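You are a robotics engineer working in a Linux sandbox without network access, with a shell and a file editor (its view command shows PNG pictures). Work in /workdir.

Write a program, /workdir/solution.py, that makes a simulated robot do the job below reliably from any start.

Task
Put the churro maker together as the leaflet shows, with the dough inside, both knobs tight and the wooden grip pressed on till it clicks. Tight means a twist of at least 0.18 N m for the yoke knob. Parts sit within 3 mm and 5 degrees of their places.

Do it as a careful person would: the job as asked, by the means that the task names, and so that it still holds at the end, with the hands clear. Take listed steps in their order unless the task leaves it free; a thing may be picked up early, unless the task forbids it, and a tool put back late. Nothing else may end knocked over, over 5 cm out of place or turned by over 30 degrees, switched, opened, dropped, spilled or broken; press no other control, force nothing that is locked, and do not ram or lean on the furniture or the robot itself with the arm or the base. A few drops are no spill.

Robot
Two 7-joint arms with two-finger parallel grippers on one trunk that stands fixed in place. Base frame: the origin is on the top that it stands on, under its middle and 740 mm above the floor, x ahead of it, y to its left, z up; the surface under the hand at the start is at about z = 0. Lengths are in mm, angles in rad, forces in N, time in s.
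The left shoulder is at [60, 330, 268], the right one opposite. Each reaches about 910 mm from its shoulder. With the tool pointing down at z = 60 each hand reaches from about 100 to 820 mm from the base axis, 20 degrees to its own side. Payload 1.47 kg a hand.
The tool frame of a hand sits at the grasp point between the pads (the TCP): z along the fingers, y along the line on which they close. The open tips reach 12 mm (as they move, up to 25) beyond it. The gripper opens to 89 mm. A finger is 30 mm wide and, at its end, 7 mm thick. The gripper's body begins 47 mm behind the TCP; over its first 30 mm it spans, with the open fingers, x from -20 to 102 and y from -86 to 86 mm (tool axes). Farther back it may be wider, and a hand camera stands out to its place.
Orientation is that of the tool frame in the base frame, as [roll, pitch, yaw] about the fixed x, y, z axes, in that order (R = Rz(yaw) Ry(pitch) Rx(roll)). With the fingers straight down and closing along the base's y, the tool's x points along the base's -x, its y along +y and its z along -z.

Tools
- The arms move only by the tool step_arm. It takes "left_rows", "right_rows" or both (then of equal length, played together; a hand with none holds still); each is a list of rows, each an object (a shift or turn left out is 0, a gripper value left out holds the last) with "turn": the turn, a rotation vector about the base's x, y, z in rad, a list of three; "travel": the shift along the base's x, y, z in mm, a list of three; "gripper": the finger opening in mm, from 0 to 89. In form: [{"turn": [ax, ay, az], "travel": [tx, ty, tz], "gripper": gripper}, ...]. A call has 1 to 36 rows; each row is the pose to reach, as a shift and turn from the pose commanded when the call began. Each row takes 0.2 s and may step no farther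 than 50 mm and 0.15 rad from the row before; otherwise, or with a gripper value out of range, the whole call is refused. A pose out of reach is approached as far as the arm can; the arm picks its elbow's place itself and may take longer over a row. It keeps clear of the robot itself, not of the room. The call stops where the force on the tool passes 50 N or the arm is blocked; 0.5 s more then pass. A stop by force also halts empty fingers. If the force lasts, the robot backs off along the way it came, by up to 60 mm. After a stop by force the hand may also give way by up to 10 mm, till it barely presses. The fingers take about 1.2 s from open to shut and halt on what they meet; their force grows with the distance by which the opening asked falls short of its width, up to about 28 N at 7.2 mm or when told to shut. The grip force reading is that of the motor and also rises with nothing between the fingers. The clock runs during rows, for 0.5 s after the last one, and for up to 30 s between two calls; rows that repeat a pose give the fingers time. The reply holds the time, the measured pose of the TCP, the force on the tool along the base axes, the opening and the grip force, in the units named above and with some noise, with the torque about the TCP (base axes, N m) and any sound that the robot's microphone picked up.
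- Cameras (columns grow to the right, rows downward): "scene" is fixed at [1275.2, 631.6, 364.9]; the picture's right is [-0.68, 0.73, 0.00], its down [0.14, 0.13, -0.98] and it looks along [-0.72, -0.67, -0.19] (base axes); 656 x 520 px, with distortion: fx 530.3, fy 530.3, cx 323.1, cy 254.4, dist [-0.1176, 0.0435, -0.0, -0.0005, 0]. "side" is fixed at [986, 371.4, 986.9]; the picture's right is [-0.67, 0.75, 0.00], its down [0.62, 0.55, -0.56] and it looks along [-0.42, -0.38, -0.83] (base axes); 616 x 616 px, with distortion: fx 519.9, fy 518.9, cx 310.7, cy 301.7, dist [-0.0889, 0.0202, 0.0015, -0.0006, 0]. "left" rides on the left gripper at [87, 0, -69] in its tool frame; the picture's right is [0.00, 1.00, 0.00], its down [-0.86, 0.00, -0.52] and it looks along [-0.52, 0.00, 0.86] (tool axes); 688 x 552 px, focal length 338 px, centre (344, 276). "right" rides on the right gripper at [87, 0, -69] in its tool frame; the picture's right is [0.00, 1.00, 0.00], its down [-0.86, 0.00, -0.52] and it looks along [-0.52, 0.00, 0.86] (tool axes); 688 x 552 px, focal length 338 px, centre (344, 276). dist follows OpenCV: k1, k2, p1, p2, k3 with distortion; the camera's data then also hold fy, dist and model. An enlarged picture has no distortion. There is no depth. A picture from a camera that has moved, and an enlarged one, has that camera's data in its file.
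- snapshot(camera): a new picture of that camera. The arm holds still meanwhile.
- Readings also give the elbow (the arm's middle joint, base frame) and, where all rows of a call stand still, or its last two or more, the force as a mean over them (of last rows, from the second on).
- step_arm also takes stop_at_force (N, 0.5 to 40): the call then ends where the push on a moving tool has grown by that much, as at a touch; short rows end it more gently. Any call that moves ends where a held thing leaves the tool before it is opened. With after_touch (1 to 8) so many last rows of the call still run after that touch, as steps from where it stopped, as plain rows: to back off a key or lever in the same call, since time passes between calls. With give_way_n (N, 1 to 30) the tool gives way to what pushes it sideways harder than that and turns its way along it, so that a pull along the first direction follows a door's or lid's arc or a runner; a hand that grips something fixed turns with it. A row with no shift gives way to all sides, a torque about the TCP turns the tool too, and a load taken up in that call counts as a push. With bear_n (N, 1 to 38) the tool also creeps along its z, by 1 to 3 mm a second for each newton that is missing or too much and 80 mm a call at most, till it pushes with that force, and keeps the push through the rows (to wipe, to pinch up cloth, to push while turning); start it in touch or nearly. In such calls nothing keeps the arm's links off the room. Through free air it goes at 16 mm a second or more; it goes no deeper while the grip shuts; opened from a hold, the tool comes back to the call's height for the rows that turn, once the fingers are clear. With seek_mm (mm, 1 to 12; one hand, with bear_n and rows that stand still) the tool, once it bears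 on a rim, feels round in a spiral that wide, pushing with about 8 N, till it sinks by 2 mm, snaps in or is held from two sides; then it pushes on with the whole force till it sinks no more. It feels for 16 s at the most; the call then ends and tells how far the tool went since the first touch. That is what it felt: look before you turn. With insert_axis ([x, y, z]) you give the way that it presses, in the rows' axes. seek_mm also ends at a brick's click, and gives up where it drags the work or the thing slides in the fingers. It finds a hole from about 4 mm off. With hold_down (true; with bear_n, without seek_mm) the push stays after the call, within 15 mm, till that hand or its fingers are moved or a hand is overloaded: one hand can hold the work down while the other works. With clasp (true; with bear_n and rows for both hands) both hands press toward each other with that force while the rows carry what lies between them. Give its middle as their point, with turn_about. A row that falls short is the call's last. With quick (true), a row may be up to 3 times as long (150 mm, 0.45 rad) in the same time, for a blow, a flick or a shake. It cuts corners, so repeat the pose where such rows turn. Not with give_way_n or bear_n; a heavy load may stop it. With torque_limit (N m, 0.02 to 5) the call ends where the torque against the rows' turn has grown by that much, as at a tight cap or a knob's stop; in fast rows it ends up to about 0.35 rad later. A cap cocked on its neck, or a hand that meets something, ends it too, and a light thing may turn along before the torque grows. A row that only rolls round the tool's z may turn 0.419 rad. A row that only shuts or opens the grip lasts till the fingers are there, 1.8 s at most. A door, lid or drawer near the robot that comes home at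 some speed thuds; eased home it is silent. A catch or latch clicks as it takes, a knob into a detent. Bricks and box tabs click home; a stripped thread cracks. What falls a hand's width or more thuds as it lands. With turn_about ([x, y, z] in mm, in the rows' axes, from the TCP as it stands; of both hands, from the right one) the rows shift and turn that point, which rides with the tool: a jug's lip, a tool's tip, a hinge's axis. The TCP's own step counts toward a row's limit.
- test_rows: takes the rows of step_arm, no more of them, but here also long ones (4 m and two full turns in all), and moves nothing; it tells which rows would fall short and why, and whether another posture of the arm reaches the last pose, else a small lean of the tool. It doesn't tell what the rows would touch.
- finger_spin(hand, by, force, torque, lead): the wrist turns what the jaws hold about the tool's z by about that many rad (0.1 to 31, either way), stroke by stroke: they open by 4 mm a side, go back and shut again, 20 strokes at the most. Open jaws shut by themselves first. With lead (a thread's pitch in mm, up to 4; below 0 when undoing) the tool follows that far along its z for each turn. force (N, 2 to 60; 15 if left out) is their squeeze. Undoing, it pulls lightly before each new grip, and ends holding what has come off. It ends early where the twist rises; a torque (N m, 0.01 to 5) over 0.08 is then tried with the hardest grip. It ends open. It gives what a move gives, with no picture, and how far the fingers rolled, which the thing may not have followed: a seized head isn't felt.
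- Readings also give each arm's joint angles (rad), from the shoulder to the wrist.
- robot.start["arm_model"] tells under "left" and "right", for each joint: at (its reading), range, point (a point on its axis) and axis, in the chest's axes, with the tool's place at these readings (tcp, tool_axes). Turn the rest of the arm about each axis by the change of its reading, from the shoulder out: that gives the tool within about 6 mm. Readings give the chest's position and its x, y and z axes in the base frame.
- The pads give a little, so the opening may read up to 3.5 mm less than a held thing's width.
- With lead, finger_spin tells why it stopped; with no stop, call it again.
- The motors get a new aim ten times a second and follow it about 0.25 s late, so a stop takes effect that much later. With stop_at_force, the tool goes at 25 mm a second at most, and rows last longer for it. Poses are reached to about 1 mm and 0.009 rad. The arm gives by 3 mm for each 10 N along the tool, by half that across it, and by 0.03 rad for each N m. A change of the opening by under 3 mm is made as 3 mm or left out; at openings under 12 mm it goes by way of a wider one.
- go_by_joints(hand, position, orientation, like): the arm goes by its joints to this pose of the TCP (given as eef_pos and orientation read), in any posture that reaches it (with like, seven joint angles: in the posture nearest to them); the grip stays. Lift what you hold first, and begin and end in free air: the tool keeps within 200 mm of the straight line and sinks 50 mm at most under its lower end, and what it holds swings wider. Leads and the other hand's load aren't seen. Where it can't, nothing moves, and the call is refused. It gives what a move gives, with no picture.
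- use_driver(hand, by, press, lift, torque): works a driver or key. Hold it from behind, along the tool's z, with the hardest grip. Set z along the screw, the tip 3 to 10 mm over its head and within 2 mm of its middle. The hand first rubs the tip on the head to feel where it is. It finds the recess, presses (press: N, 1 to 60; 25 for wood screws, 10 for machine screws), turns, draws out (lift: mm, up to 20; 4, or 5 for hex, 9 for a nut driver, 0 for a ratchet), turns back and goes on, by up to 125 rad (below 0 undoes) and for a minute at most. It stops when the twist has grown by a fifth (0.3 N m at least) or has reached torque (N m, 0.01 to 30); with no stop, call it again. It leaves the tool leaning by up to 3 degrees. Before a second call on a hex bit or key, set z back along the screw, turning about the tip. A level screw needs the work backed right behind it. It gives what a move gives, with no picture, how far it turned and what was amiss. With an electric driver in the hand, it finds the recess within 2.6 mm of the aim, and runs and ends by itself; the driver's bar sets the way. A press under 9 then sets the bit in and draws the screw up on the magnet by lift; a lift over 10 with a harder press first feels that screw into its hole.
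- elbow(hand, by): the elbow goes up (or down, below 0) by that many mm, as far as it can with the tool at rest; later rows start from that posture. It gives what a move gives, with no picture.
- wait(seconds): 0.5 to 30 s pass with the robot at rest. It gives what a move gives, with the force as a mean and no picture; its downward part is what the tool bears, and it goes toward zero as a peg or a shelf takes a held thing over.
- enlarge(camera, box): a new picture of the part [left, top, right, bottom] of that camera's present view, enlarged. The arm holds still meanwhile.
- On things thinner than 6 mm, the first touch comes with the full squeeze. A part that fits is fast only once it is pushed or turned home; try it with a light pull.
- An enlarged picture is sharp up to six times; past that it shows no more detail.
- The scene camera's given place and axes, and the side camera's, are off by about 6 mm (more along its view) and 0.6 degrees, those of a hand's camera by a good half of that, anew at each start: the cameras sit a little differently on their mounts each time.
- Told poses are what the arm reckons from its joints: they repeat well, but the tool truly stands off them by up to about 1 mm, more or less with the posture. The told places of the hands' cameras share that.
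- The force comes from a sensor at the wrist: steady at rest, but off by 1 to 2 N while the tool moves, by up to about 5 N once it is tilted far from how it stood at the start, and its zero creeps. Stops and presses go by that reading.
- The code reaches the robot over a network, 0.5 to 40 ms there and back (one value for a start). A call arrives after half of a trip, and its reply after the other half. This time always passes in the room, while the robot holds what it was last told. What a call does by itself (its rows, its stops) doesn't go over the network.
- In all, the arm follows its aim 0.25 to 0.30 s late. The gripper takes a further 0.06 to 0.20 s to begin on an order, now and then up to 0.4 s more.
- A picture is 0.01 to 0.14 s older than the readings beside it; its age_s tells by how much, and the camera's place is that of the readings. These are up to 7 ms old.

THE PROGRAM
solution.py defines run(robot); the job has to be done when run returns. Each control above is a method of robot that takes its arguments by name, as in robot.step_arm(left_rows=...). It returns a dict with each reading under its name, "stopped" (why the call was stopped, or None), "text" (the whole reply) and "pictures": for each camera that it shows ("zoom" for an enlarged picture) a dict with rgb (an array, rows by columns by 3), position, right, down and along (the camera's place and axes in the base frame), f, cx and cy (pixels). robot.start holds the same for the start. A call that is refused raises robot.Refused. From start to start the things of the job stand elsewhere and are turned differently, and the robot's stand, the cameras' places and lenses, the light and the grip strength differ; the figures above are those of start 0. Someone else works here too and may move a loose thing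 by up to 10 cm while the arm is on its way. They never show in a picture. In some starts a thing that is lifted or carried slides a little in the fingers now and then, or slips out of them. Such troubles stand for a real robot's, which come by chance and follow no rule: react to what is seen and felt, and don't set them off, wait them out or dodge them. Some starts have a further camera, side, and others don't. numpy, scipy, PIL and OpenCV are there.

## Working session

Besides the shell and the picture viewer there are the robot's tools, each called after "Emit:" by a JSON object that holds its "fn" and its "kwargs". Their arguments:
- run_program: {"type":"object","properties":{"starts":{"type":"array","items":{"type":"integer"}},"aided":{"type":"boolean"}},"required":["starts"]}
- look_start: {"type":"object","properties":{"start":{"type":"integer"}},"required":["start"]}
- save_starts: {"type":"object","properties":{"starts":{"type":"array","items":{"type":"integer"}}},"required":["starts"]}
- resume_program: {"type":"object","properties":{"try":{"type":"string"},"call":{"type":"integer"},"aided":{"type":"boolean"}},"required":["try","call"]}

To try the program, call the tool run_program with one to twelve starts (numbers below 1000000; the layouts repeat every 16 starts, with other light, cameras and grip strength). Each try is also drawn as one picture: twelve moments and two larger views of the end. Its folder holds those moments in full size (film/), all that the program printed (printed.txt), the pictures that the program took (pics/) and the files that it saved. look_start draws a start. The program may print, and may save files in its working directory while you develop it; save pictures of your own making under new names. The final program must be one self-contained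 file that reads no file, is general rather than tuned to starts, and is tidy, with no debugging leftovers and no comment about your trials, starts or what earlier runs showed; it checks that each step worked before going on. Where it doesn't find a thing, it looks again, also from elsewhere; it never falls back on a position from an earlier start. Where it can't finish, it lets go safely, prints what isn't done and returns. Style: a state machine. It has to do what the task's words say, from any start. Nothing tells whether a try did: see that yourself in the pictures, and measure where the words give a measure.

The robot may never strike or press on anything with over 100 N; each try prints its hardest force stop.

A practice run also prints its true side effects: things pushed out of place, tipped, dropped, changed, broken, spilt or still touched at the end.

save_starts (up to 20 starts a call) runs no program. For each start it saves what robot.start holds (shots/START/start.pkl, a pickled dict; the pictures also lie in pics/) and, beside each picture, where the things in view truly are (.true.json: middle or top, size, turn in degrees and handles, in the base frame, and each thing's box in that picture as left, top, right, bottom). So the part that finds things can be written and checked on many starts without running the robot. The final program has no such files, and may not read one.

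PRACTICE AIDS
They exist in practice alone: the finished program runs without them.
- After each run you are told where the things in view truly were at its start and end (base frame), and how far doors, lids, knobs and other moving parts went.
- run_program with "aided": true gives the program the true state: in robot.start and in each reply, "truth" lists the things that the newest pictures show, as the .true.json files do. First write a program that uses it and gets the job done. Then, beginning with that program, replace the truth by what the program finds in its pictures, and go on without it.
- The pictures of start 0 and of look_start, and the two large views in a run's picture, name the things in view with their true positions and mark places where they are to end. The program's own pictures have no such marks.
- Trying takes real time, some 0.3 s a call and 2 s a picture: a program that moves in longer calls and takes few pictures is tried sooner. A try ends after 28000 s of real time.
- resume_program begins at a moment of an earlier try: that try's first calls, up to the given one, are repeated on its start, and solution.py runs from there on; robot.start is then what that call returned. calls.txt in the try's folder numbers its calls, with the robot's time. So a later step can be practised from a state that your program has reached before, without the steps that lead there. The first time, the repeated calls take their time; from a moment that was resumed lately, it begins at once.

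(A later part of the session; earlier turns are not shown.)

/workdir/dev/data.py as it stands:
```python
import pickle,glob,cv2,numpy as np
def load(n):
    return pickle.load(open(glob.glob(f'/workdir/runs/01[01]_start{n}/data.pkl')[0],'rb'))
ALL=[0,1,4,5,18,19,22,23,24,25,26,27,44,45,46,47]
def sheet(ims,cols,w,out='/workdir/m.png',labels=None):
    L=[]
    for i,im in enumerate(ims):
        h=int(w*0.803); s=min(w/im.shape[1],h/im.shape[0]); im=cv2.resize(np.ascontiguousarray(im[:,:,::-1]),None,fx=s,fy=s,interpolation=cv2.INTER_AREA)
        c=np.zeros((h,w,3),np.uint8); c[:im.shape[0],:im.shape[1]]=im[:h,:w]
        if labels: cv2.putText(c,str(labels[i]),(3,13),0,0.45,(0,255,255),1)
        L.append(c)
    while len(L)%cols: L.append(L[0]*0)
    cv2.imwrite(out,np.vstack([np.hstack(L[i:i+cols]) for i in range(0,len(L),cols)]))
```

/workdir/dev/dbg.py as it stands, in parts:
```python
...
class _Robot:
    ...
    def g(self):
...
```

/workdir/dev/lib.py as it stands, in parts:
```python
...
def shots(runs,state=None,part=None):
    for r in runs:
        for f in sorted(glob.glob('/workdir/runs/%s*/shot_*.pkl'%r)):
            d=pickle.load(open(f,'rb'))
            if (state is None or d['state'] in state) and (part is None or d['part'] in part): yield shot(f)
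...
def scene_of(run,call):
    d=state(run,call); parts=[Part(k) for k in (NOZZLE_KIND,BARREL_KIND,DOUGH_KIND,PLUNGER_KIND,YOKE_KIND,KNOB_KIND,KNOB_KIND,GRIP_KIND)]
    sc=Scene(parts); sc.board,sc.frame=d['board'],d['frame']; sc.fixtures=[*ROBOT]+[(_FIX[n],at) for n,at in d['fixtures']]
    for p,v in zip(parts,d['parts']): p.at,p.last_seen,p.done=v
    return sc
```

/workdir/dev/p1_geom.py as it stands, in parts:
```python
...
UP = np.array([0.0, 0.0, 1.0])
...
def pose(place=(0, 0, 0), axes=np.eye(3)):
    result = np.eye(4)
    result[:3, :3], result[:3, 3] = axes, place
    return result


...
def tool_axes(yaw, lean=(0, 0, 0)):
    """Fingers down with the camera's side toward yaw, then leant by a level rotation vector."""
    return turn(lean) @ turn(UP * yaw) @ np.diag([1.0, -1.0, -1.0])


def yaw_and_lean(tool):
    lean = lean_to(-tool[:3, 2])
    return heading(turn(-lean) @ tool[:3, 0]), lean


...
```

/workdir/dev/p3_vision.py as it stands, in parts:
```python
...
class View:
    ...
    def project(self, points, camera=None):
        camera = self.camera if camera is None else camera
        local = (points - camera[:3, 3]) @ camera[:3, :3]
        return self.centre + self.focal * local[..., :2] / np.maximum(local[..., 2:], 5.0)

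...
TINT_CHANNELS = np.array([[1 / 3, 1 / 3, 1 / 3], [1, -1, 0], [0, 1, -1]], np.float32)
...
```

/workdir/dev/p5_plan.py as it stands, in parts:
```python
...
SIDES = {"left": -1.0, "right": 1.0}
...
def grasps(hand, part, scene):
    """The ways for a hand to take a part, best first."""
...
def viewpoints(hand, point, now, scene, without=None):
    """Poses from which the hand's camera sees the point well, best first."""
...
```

```bash
cd /workdir/dev; sed -n '/LOCATE dough/,/LOCATE plunger/p' ../runs/028_start74/printed.txt | cut -c1-200 | head -40; echo; sed -n '/#235.*LOCATE knob/,/TIGHTEN/p' ../runs/028_start74/printed.txt | cut -c1-220; grep "^    frame" ../runs/028_start74/printed.txt; echo; sed -n '/INSERT dough/,/LOCATE plunger/p' ../runs/028_start76/printed.txt | cut -c1-200
```

```text
[ 192.8 #87 cpu 105] LOCATE dough right
    search dough [(0.69, [429.0, 52.0, 41.0], 0), (0.59, [429.0, 53.0, 41.0], 0), (0.59, [429.0, 53.0, 41.0], 0)]
    at [428.8  52.5  12. ] tilt 0.0 yaw -2  | true err [ 0.8 -0.5  0. ] tilt 0
[ 200.1 #95 cpu 114] GRASP dough right
    fit_018 dough 0.09 [429.4  52.9  12. ] tilt 0.0 yaw -7 | in tool [ 0.9  0.8 96.6] tilt 0.3 yaw 61 | true err [-83.6   7.9   0. ] tilt 0
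GRASP: the dough is no longer where it was
[ 210.5 #98 cpu 115] RECOVER dough right
[ 219.7 #102 cpu 115] NEXT_PART dough right
[ 219.7 #102 cpu 115] LOCATE dough right
    search dough [(0.6, [515.0, 45.0, 41.0], 0), (0.52, [515.0, 45.0, 41.0], 0), (0.44, [585.0, -144.0, 45.0], 20)]
    search dough [(0.77, [514.0, 44.0, 41.0], 0), (0.36, [509.0, 40.0, 45.0], 20), (0.35, [512.0, 38.0, 45.0], 20)]
    at [514.   44.2  12. ] tilt 0.0 yaw 1  | true err [ 1.  -0.8  0. ] tilt 0
[ 255.3 #116 cpu 142] GRASP dough right
    fit_019 dough 0.78 [514.   43.9  12. ] tilt 0.0 yaw 0 | in tool [-0.2  0.4 96.6] tilt 0.1 yaw 58 | true err [ 1.  -1.1  0. ] tilt 0
    #121 step_arm p [514.0, 44.1, 73.9] F [-0.4, -0.4, 0.9] T [0.04, -0.06, 0.0] w 55.0 sq 0.0 []
    #123 step_arm p [514.1, 44.1, 73.4] F [-0.7, 0.1, 0.6] T [-0.06, -0.11, 0.01] w 36.3 sq 0.9 ['stopped in row 2 (right hand): the held thing left the tool; the commanded pose is now the measured on
GRASP: the fingers did not close on the dough
[ 270.4 #123 cpu 143] RECOVER dough right
[ 280.4 #127 cpu 143] NEXT_PART dough right
[ 280.4 #127 cpu 143] LOCATE dough right
    search dough [(0.67, [514.0, 44.0, 41.0], 0), (0.57, [514.0, 44.0, 41.0], 1), (0.39, [515.0, 43.0, 40.0], 5)]
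    at [514.4  44.4  12. ] tilt 0.0 yaw 10  | true err [ 0.4 -0.6 -0. ] tilt 0
[ 290.4 #135 cpu 151] GRASP dough right
    fit_020 dough 0.66 [514.6  43.9  12. ] tilt 0.0 yaw 10 | in tool [-0.5  0.5 97.5] tilt 0.3 yaw 44 | true err [ 0.6 -1.1 -0. ] tilt 0
    #140 step_arm p [514.8, 44.9, 73.9] F [-0.3, -0.2, 0.7] T [0.01, -0.06, 0.01] w 55.0 sq 0.1 []
    cost 4 hold [-1.1  0.  62. ] tilt 0.0 yaw 0 w 33.9 sq 2.0 F [-0.3  0.   1.4]
[ 305.7 #142 cpu 152] LIFT dough right
[ 307.1 #143 cpu 152] CARRY dough right
[ 310.3 #145 cpu 152] INSERT dough right
    fit_021 dough 0.62 [510.5 -55.8 175.5] tilt 0.2 yaw 40 | in tool [-1.1  0.5 62.4] tilt 0.0 yaw 0 | true err [ 0.5 -0.9 -0.5] tilt 0
    fit_022 dough 0.88 [512.5 -53.3 177.6] tilt 0.8 yaw 40 | in tool [ 2.1 -0.  60.3] tilt 0.8 yaw 0 | true err [2.3 1.3 1.6] tilt 0
    fit_023 barrel 0.88 [511.3 -54.5  72.3] tilt 0.0 yaw 0 | in tool [  0.4   0.4 165.6] tilt 0.2 yaw 40 | true err [ 0.3 -0.5 -0.5] tilt 0
    #149 step_arm p [509.8, -55.8, 184.4] F [-0.8, -0.1, 0.2] T [0.0, -0.13, 0.01] w 33.9 sq 2.2 []
[ 317.3 #149 cpu 152] RELEASE dough right
[ 320.6 #151 cpu 152] VERIFY dough right
    fit_024 dough 0.78 [509.5 -57.   72. ] tilt 0.0 yaw 0 | in tool [  0.    0.2 149.4] tilt 0.6 yaw 40 | true err [ 0.5 -1.   0. ] tilt 0
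    fit_025 dough 0.77 [509.2 -57.3  71.9] tilt 0.5 yaw 0 | in tool [ -0.4   0.3 149.5] tilt 0.1 yaw 40 | true err [ 0.3 -1.2 -0.1] tilt 0
[ 320.6 #152 cpu 152] NEXT_PART dough right
[ 320.6 #152 cpu 152] LOCATE plunger right

[ 610.0 #235 cpu 171] LOCATE knob left
    search knob []
    search knob []
    search knob [(0.69, [95.0, -3.0, 10.0], 0), (0.63, [96.0, -3.0, 9.0], 4), (0.53, [93.0, -5.0, 13.0], 25)]
    search knob [(0.62, [91.0, -5.0, 13.0], 54), (0.61, [91.0, -5.0, 13.0], 54), (0.6, [94.0, -5.0, 13.0], 25)]
    search knob [(0.71, [94.0, -4.0, 11.0], 0), (0.68, [94.0, -4.0, 12.0], 6), (0.59, [93.0, -2.0, 13.0], 54)]
    search knob [(0.68, [95.0, -5.0, 10.0], 0), (0.64, [92.0, -5.0, 8.0], 10), (0.61, [91.0, -5.0, 7.0], 20)]
    search knob [(0.25, [177.0, 412.0, 16.0], 89), (0.25, [176.0, 412.0, 14.0], 90), (0.25, [177.0, 412.0, 15.0], 88)]
    search knob []
    search knob []
    search knob [(0.62, [94.0, -5.0, 11.0], 0), (0.62, [91.0, -4.0, 13.0], 54), (0.61, [91.0, -4.0, 13.0], 54)]
    search knob [(0.68, [94.0, -3.0, 11.0], 0), (0.67, [95.0, -3.0, 13.0], 6), (0.57, [91.0, -3.0, 13.0], 25)]
    search knob [(0.65, [94.0, -5.0, 10.0], 0), (0.61, [93.0, -5.0, 9.0], 10), (0.6, [92.0, -5.0, 9.0], 19)]
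LOCATE: the knob is not to be seen
[ 764.5 #291 cpu 253] RECOVER knob right
[ 784.3 #295 cpu 253] NEXT_PART knob right
[ 784.3 #295 cpu 253] LOCATE knob right
    search knob []
    search knob [(0.6, [94.0, -5.0, 13.0], 25), (0.6, [94.0, -5.0, 13.0], 25), (0.59, [94.0, -5.0, 10.0], 0)]
    search knob [(0.71, [94.0, -4.0, 11.0], 0), (0.68, [94.0, -3.0, 12.0], 6), (0.6, [93.0, -1.0, 13.0], 54)]
    search knob [(0.67, [96.0, -3.0, 11.0], 0), (0.62, [98.0, -4.0, 16.0], 4), (0.62, [98.0, -4.0, 15.0], 4)]
    at [96.  -2.5  0. ] tilt 0.0 yaw -3  | true err [ 1.   0.5 -0.5] tilt 0
[ 834.5 #311 cpu 284] GRASP knob right
    fit_044 knob 0.74 [95.1 -2.9  0. ] tilt 0.0 yaw -3 | in tool [-1.4  0.3 60.6] tilt 0.2 yaw 35 | true err [ 0.1  0.1 -0.5] tilt 0
    #316 step_arm p [94.9, -3.7, 38.5] F [-1.4, -0.5, 1.3] T [0.04, -0.22, -0.01] w 44.9 sq 0.1 []
    cost 35 hold [ 0.1 -0.  39.1] tilt 0.3 yaw 0 w 28.9 sq 23.9 F [-1.  -0.1  1.4]
[ 845.3 #317 cpu 285] LIFT knob right
[ 846.6 #318 cpu 285] CARRY knob right
[ 853.1 #320 cpu 285] INSERT knob right
    fit_045 knob 0.80 [454.1 -55.8 202.4] tilt 0.2 yaw 50 | in tool [ 0.1 -0.1 37.9] tilt 0.3 yaw 0 | true err [0.1 0.2 0.9] tilt 0
    fit_046 knob 0.80 [453.8 -56.1 202.1] tilt 0.9 yaw 50 | in tool [-0.3 -0.  38.2] tilt 1.3 yaw -0 | true err [-0.1 -0.   0.6] tilt 0
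    fit_047 frame 0.78 [510.7 -54.5  12. ] tilt 0.0 yaw 1 | in tool [ 35.8  43.4 228.4] tilt 0.5 yaw 50
    #324 step_arm p [454.3, -54.9, 215.7] F [-0.5, 0.1, 1.8] T [-0.01, -0.14, -0.03] w 28.9 sq 24.5 ['stopped in row 7 (right hand): the force on the tool changed by as much as was asked; the commanded pose now l']
[ 857.7 #324 cpu 285] TIGHTEN knob right
    frame [510.6 -55.6  12. ] tilt 0.0 yaw 0 [('nozzle', [644.0, -130.0, 29.0]), ('barrel', [862.0, 2.0, 54.0]), ('dough', [428.0, 53.0, 41.0]), ('plunger', [383.0, -140.0, 57.0]), ('yoke', [310.0, 49.0, 30.0]), ('knob', [215.0, -173.0, 23.0]), ('knob', [94.0, -6.0, 10.0]), ('grip', [183.0, -103.0, 29.0])]

[ 195.8 #90 cpu 100] INSERT dough left
    fit_014 dough 0.90 [460.  -53.9 175.7] tilt 0.2 yaw -60 | in tool [-0.3  0.2 63.1] tilt 0.1 yaw -0 | true err [-0.  -0.1 -0.3] tilt 0
    fit_015 dough 0.95 [460.4 -54.7 176.1] tilt 0.2 yaw -60 | in tool [ 0.5  0.2 62.6] tilt 0.2 yaw -0 | true err [ 0.3 -0.7  0.1] tilt 0
    fit_016 barrel 0.94 [461.5 -54.4  72.3] tilt 0.0 yaw -0 | in tool [  1.   -0.8 166.5] tilt 0.1 yaw -60 | true err [-0.5 -0.4 -0.6] tilt 0
    #94 step_arm p [461.0, -53.6, 183.8] F [-0.2, 0.2, -1.1] T [-0.05, -0.04, 0.02] w 34.8 sq 4.2 []
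[ 203.1 #94 cpu 100] RELEASE dough left
[ 206.2 #96 cpu 100] VERIFY dough left
    fit_017 dough 0.14 [460.4 -53.3  72. ] tilt 0.0 yaw -0 | in tool [  0.2   0.1 146.8] tilt 0.3 yaw -60 | true err [ 0.4 -0.3 -0. ] tilt 0
    fit_018 dough 0.14 [460.3 -53.2  72. ] tilt 0.2 yaw -0 | in tool [  0.1   0.2 146.8] tilt 0.1 yaw -60 | true err [ 0.4 -0.3  0. ] tilt 0
VERIFY: the dough is not seen in its place
[ 206.2 #97 cpu 101] NEXT_PART dough left
[ 206.2 #97 cpu 101] LOCATE dough left
    test: left hand would fall short: row 16, 17, 18, 19, 20, 21, 22, 23, 24, 25 (row 16: joint 7 at its end (1 is at the shoulder); short by 0.0 mm and 1.414 rad; anothe
    search dough []
    search grip [(0.92, [257.0, -42.0, 29.0], 0), (0.84, [256.0, -43.0, 32.0], 20), (0.65, [254.0, -41.0, 31.0], 62)]
    at [460.3 -53.3  72. ] tilt 0.0 yaw -0  | true err [ 0.3 -0.3 -0. ] tilt 0
[ 217.2 #106 cpu 108] NEXT_PART dough left
[ 217.2 #106 cpu 108] LOCATE plunger left
```

```bash
cd /workdir/dev; sed -n '236,250p' ../runs/028_start74/calls.txt | tr '\n' ';'; cat > x.py <<'E'
from lib import *
S=[s for s in shots(['028_start74'],['locate'],['knob']) if 235<s['call']<312]; print([(s['call'],s['hand']) for s in S])
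D=[s for s in shots(['028_start76'],['verify'],['dough'])]; v=D[0]['view']
u=v.project(np.array([460,-53,130.])).astype(int); print((v.log[u[1]-10:u[1]+10,u[0]-10:u[0]+10].mean((0,1))-v.lens.wood)@TINT_CHANNELS.T)
for r in ('028_start64','028_start65','028_start78','028_start74','028_start72','020_start53','018_start58'):
    for s in shots([r],['verify'],['dough']):
        w=s['view']; u=w.project(s['seat'][:3,3]+58*UP).astype(int); print(r,((w.log[u[1]-10:u[1]+10,u[0]-10:u[0]+10].mean((0,1))-w.lens.wood)@TINT_CHANNELS.T).round(2))
sheet([v.rgb]+[s['view'].rgb for s in S[:3]+S[-4:]],4,480,labels=['']+[s['call'] for s in S[:3]+S[-4:]])
sc=scene_of('028_start74',235); P=sc.parts[6]; print(P.middle)
for h in SIDES:
    print(h,[(t[:3,3].round().tolist(),round(yaw_and_lean(t)[0],1),round(float(np.linalg.norm(yaw_and_lean(t)[1])),2)) for t in islice(viewpoints(h,P.middle,pose([400,0,300],tool_axes(0)),sc,P),6)]); g=next(grasps(h,P,sc),None); print(g and g.cost)
E
OMP_NUM_THREADS=1 python x.py
```

```text
236 610.7 s test_rows;237 615.0 s step_arm;238 615.0 s snapshot;239 615.2 s test_rows;240 618.7 s step_arm;241 618.8 s snapshot;242 626.4 s step_arm;243 629.3 s step_arm;244 630.3 s wait;245 634.3 s step_arm;246 634.3 s snapshot;247 636.7 s step_arm;248 636.7 s snapshot;249 638.9 s step_arm;250 638.9 s snapshot;[(238, 'left'), (241, 'left'), (246, 'right'), (248, 'right'), (250, 'right'), (252, 'right'), (254, 'right'), (256, 'right'), (258, 'right'), (260, 'right'), (262, 'right'), (267, 'left'), (268, 'left'), (271, 'left'), (275, 'right'), (277, 'right'), (279, 'right'), (281, 'right'), (283, 'right'), (285, 'right'), (287, 'right'), (289, 'right'), (291, 'right'), (297, 'right'), (299, 'right'), (301, 'right'), (303, 'right'), (305, 'right'), (307, 'right'), (310, 'right'),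 (311, 'right')]
[-1.251329   -0.01705122  0.01595068]
028_start64 [-1.34  0.01  0.03]
028_start65 [-0.48 -0.09 -0.06]
028_start78 [-0.38 -0.08 -0.07]
028_start74 [-0.25 -0.09 -0.06]
028_start72 [-0.29 -0.08 -0.07]
020_start53 [-1.21 -0.02  0.04]
018_start58 [-0.51 -0.09 -0.07]
[94.39889266 -5.57214181 10.49999997]
left []
45.71444540229206
right [([88.0, -70.0, 262.0], np.float64(1.5), 0.25), ([88.0, -70.0, 262.0], np.float64(0.1), 0.25), ([88.0, -70.0, 262.0], np.float64(-0.3), 0.25), ([88.0, -70.0, 262.0], np.float64(-0.6), 0.25), ([88.0, -70.0, 262.0], np.float64(-3.1), 0.25)]
43.22240393118399
```

View /workdir/m.png

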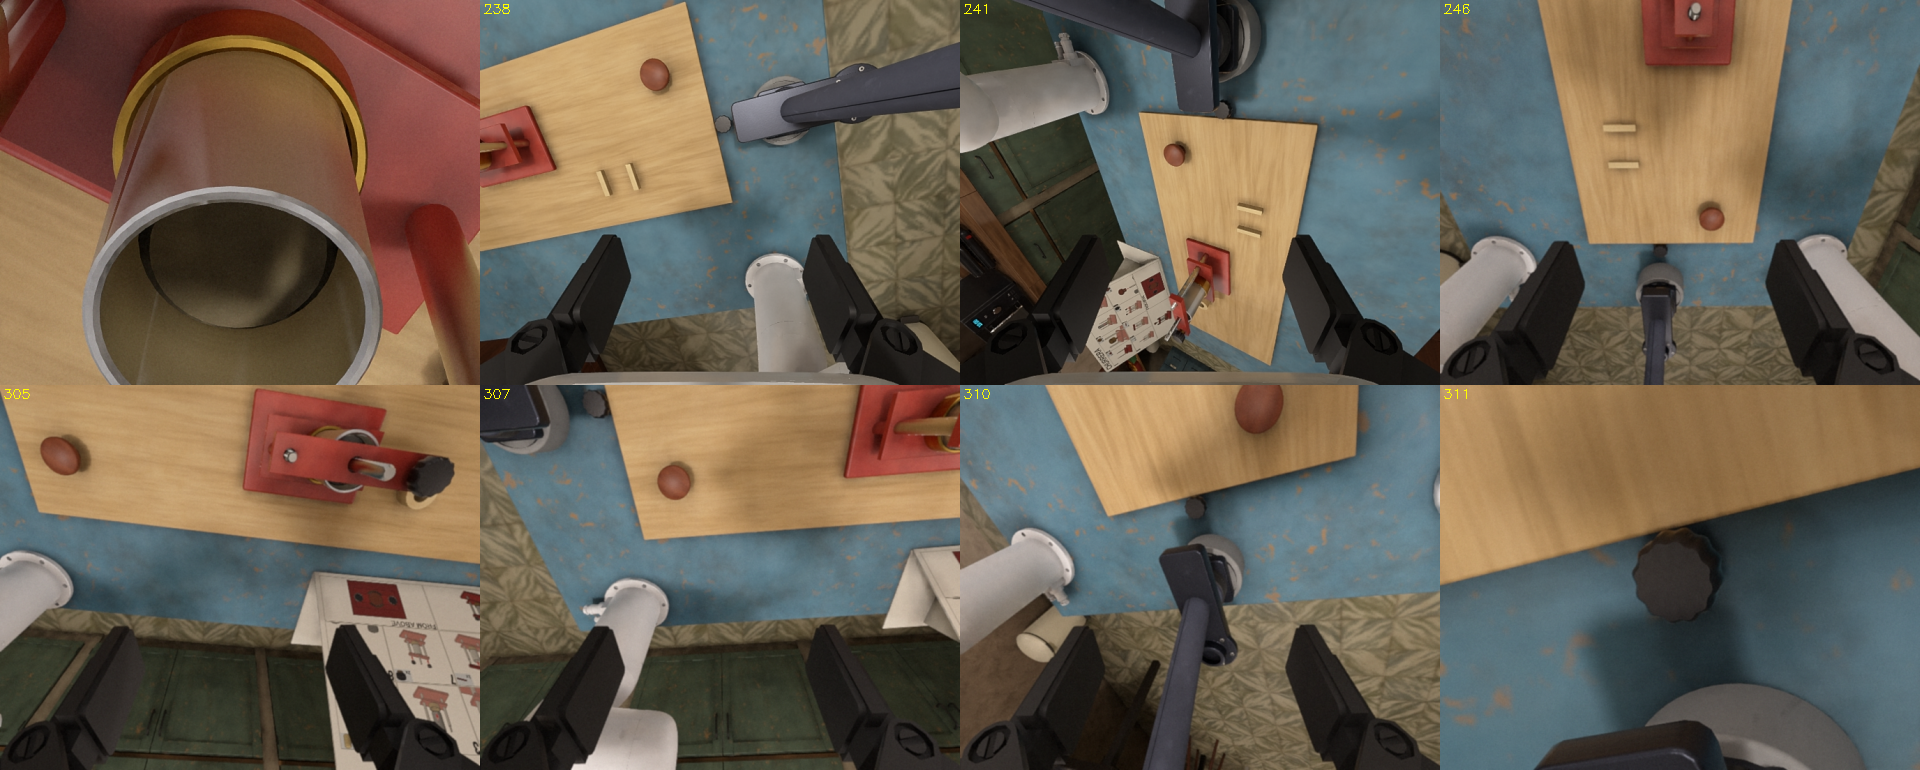

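```bash
cd /workdir/dev; ls; wc -l p*.py; cat p1_geom.py p2_shapes.py
```

```text
bak
base0.py
build.sh
collect.py
data.py
dbg.py
dims.py
ed.py
exp.py
fits.py
inj.py
lib.py
log.sh
mont.py
p1_geom.py
p2_shapes.py
p3_vision.py
p4_find.py
p5_plan.py
p6_arm.py
p7_cell.py
p8_job.py
parts.py
rect.py
res.py
resume.py
t.py
t_bias.py
t_cal.py
t_col.py
t_dim.py
t_dim2.py
t_find.py
t_frame.py
t_knob.py
t_knob2.py
t_meas.py
t_neg.py
t_parts.py
t_plan.py
t_ver.py
x.py
   90 p1_geom.py
  180 p2_shapes.py
  270 p3_vision.py
  238 p4_find.py
  371 p5_plan.py
  129 p6_arm.py
  219 p7_cell.py
  370 p8_job.py
   11 parts.py
 1878 total
"""Puts the churro maker together: nozzle, barrel, dough, plunger, yoke, two knobs, grip.

Lengths are in mm, angles in rad, forces in N. Poses are 4x4 matrices in the robot's base frame.
A part's own frame has its origin in the middle of its foot and z along its axis.
"""
import heapq
from contextlib import contextmanager
from dataclasses import dataclass, field, replace
from enum import Enum, auto
from functools import cached_property, lru_cache
from itertools import islice, product

import cv2
import numpy as np
from scipy.spatial.transform import Rotation

UP = np.array([0.0, 0.0, 1.0])


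# ---------------------------------------------------------------- geometry

def unit(v):
    return v / np.maximum(np.linalg.norm(v, axis=-1, keepdims=True), 1e-9)


def wrap(angle):
    return (angle + np.pi) % (2 * np.pi) - np.pi


def turn(vector):
    return cv2.Rodrigues(np.asarray(vector, float))[0]


def turn_between(a, b):
    """The rotation vector that takes the axes b to the axes a."""
    return Rotation.from_matrix(a[:3, :3] @ b[:3, :3].T).as_rotvec()


def pose(place=(0, 0, 0), axes=np.eye(3)):
    result = np.eye(4)
    result[:3, :3], result[:3, 3] = axes, place
    return result


def inverse(p):
    return pose(-p[:3, :3].T @ p[:3, 3], p[:3, :3].T)


def shifted(p, by):
    return pose(p[:3, 3] + by, p[:3, :3])


def apply(p, points):
    return np.asarray(points, float) @ p[:3, :3].T + p[:3, 3]


def lean_to(direction):
    """The level rotation vector that takes UP to the direction."""
    axis = np.cross(UP, direction)
    size = np.linalg.norm(axis)
    return (axis / size if size > 1e-9 else np.array([1.0, 0, 0])) * np.arctan2(size, direction[2])


def tilt_of(p):
    return np.arccos(np.clip(p[2, 2], -1, 1))


def heading(vector):
    return np.arctan2(vector[1], vector[0])


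def tool_axes(yaw, lean=(0, 0, 0)):
    """Fingers down with the camera's side toward yaw, then leant by a level rotation vector."""
    return turn(lean) @ turn(UP * yaw) @ np.diag([1.0, -1.0, -1.0])


def yaw_and_lean(tool):
    lean = lean_to(-tool[:3, 2])
    return heading(turn(-lean) @ tool[:3, 0]), lean


def circle(radius, height, count, x=0.0):
    angle = np.arange(count) * 2 * np.pi / count
    return np.column_stack([x + radius * np.cos(angle), radius * np.sin(angle), np.full(count, float(height))])


def between(a, b, step):
    """Points strictly between a and b, about a step apart."""
    count = max(1, int(np.linalg.norm(b - a) / step))
    return a + (b - a) * ((np.arange(count) + 0.5) / count)[:, None]


# ---------------------------------------------------------------- shapes

@dataclass(eq=False)
class Block:
    """A convex solid: its corners for drawing, and the round-cornered box about it for distances."""
    colour: str
    corners: np.ndarray
    middle: np.ndarray
    half: np.ndarray
    rounding: float

    def distance(self, points):
        q = np.abs(points - self.middle) - self.half
        x, y, z = q[..., 0], q[..., 1], q[..., 2]
        side = np.hypot(np.maximum(x, 0), np.maximum(y, 0)) + np.minimum(np.maximum(x, y), 0) - self.rounding
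        return np.hypot(np.maximum(side, 0), np.maximum(z, 0)) + np.minimum(np.maximum(side, z), 0)

    @cached_property
    def skin(self):
        """Points all over the surface."""
        size = self.half + (self.rounding, self.rounding, 0)
        step = 5.0 if size.max() < 46 else 10.0
        grid = np.array(list(product(*[np.linspace(-s, s, int(2 * s / step) + 2) for s in size])))
        grid = grid[(np.abs(grid) > size - 1e-6).any(1)]
        if self.rounding:
            grid[:, :2] *= self.rounding / np.maximum(np.hypot(*grid[:, :2].T), self.rounding)[:, None]
        return grid + self.middle


@dataclass(eq=False)
class Rim:
    """A closed edge on a face that looks up (1) or down (-1); one in a bore shows only through its mouth."""
    loop: np.ndarray
    facing: int = 1
    mouth: np.ndarray = None


@dataclass(eq=False)
class Shape:
    blocks: list
    rims: list = ()
    mouth: np.ndarray = None    # of a hollow shape: the edge through which its inside shows

    def __post_init__(self):
        self.corners = np.vstack([block.corners for block in self.blocks])
        low, high = self.corners.min(0), self.corners.max(0)
        self.middle, self.height = (low + high) / 2, high[2]
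        self.radius = np.linalg.norm(self.corners - self.middle, axis=1).max()
        self.is_round = self.blocks[0].rounding > 0

    def distance(self, points):
        return np.min([block.distance(points) for block in self.blocks], axis=0)

    @cached_property
    def skin(self):
        points = np.vstack([block.skin for block in self.blocks])
        return points[self.distance(points) > -0.5]


def lathe(colour, *profile, x=0.0):
    """A turned solid from (radius, height) pairs."""
    radii, heights = np.array(profile, float).T
    corners = np.vstack([circle(r, h, 48 if r > 8 else 20, x) for r, h in profile])
    middle = np.array([x, 0, (heights.min() + heights.max()) / 2])
    return Block(colour, corners, middle, np.array([0, 0, np.ptp(heights) / 2]), radii.max())


def box(colour, xs, ys, zs, fillet=0.0):
    corners = np.array(list(product(xs, ys, zs)), float)
    middle, half = corners.mean(0), np.ptp(corners, axis=0) / 2
    if fillet:
        ball = unit(np.array(list(product((0, 1, 2), repeat=3))[1:], float)) - 1
        corners = (corners[:, None] + np.sign(corners - middle)[:, None] * fillet * ball).reshape(-1, 3)
    return Block(colour, corners, middle, half, 0.0)


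def squeezed(shape, share):
    """A shape for drawing, narrowed along its y."""
    return Shape([replace(block, corners=block.corners * [1, share, 1]) for block in shape.blocks],
                 [replace(rim, loop=rim.loop * [1, share, 1]) for rim in shape.rims])


def round_rim(radius, height, facing=1, x=0.0, mouth=None):
    return Rim(circle(radius, height, 48, x), facing, None if mouth is None else circle(*mouth, 48, x))


def square_rim(x, y, height, facing=1):
    return Rim(np.array([[x, y, height], [-x, y, height], [-x, -y, height], [x, -y, height]], float), facing)


STUDS = (56.5, -56.5)
STUD_TOP = 171.0
THREAD_PITCH = 1.25
THREAD_LENGTH = 7.7     # how far a knob has to be screwed down once it has slid onto its stud
RELEASE = 10    # how far the fingers open to let go

FRAME = Shape(
    [box("red", (-85, 85), (-60, 60), (0, 12), 4.3), box("red", (-68.3, 68.3), (-32.8, 32.8), (44.6, 54.5))]
    + [lathe("steel", (6.9, 12), (6.9, 144.8), x=x) for x in STUDS]
    + [lathe("steel", (4, 145), (4, 169), (3, STUD_TOP), x=x) for x in STUDS],
    [round_rim(10.9, 54.5)] + [round_rim(r, h, x=x) for x in STUDS for r, h in ((6.9, 144.8), (3, STUD_TOP))])
BOARD = Shape([box("wood", (-400, 400), (-165, 165), (0, 12))], [square_rim(400, 165, 12)])
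RING = Shape([lathe("wood", (23, 0), (23, 26))], [round_rim(23, 26), round_rim(11.5, 26)])
NOZZLE = Shape(
    [lathe("brass", (29, 21.7), (29, 43.7)), lathe("brass", (6.5, 0), (10, 12), (10, 21.7))],
    [round_rim(25.6, 42.3), round_rim(4.4, 26, mouth=(25.6, 42.3))])
BARREL = Shape(
    [lathe("steel", (25.2, 0.3), (25.2, 84))],
    [round_rim(25.2, 84), round_rim(22.1, 84), round_rim(22, 0, mouth=(22.1, 84)),
     round_rim(25.2, 0.3, -1), round_rim(22, 0.3, -1)], circle(22.1, 84, 48))
DOUGH = Shape([lathe("cream", (17.1, 0), (19.5, 3.4), (19.5, 54.6), (17.1, 58))],
              [round_rim(17.1, 58), round_rim(17.1, 0, -1)])
PLUNGER = Shape(
    [lathe("white", (20, 0), (21.7, 2), (21.7, 12)), lathe("steel", (4.85, 12), (4.85, 87.5), (3.7, 90))],
    [round_rim(3.7, 90)])
YOKE = Shape(
    [box("red", (-70.2, 70.2), (-14.7, 14.7), (0, 12))],
    [round_rim(r, 12, x=x) for r, x in ((4.75, STUDS[0]), (6.1, 0), (4.75, STUDS[1]))])
KNOB = Shape([lathe("black", (13, 7), (14.2, 8.7), (14.2, 19.3), (12.7, 21)),
              lathe("brass", (8.5, 0), (9, 0.5), (9, 7))], [round_rim(13, 21)])
GRIP = Shape([lathe("brown", (13, 14), (21, 17.3), (22.9, 19.6), (22.9, 25.7), (20.9, 29.4), (11, 33)),
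              lathe("brown", (13, 0), (13, 14))])


LEAFLET = Shape([box("white", (-210, 210), (0, 3), (0, 292))])
LEAFLET_LEAN = 0.44
SUPPORTS = Shape([box("wood", (x - 5, x + 5), (-25, 25), (-12, 2)) for x in (-30, 30)])
SHOULDERS = {"left": np.array([60.0, 330.0, 268.0]), "right": np.array([60.0, -330.0, 268.0])}
ROBOT = [(Shape([lathe("grey", (48, 0), (48, 70)), lathe("black", (35, 70), (35, 400))]), pose())] + [
    (Shape([lathe("white", (68, 0), (68, 330))]), pose(shoulder * [1, 1, 0])) for shoulder in SHOULDERS.values()]


@dataclass(eq=False)
class Kind:
    """A kind of part: how it looks, lies and is held, and where it goes."""
    name: str
    shape: Shape
    colour: str
    tilts: tuple    # the tilts, in degrees, at which it comes to rest
    width: float    # between the fingers
    tips: tuple     # heights for the finger tips when it is taken along its axis
    waist: float    # the height at which it is taken aslant
    seat: float     # the height of its foot in the frame
    lead: float     # how far above its seat it could first catch on something

    @property
    def is_round(self):
        return self.shape.is_round


NOZZLE_KIND = Kind("nozzle", NOZZLE, "brass", (0, 20, 46, 90, 180), 58, (26, 32), 33, 33.5, 21)
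BARREL_KIND = Kind("barrel", BARREL, None, (0, 17, 90), 50, (50, 60), 60, 60.3, 18)
DOUGH_KIND = Kind("dough", DOUGH, None, (0, 20, 90), 39, (38, 43), 40, 60.0, 86)
PLUNGER_KIND = Kind("plunger", PLUNGER, "white", (0, 19, 102), 10, (55, 65), 55, 118.0, 28)
YOKE_KIND = Kind("yoke", YOKE, "red", (0,), 30, (3,), 6, 145.0, 64)
KNOB_KIND = Kind("knob", KNOB, "black", (0, 25, 54, 90, 180), 29, (8, 11, 14), 15, 157.0, 14.5)
GRIP_KIND = Kind("grip", GRIP, "brown", (0, 20, 62, 140, 180), 46, (11, 15), 23, 195.0, 14)


def finger_reach(opening):
    """How far the finger tips stand beyond the TCP."""
    return float(np.interp(opening, (0, 30, 45, 58, 75, 89), (25, 24.7, 23.6, 21.8, 17.6, 12)))


@lru_cache(maxsize=None)
def gripper_shape(opening):
    """The fingers with their links, then body, back box, camera and wrist, in the tool frame."""
    tip, inner = finger_reach(opening), opening / 2
    blocks = []
    for side in (-1, 1):
        spans = ((15, 0, 7, 12, 0), (15, 0, 15, 40, 11), (15, 0, 19, 52, 38), (15, 0, 30, 66, 48),
                 (8, 15, 38, 70, 52), (8, 28, 47, 88, 60))
        blocks += [box("black", (-x, x), (side * (inner + y0), side * (inner + y1)), (tip - z0, tip - z1))
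                   for x, y0, y1, z0, z1 in spans]
    blocks += [box("white", (-29, 29), (-54, 54), (-80, -47)), box("white", (-39, 39), (-54, 54), (-155, -80)),
               box("black", (-61, -35), (-18, 18), (-124, -83)), box("black", (68, 103), (-15, 15), (-102, -62)),
               box("black", (39, 72), (-7, 7), (-138, -92)), lathe("white", (56, -290), (56, -155))]
    return Shape(blocks)
```

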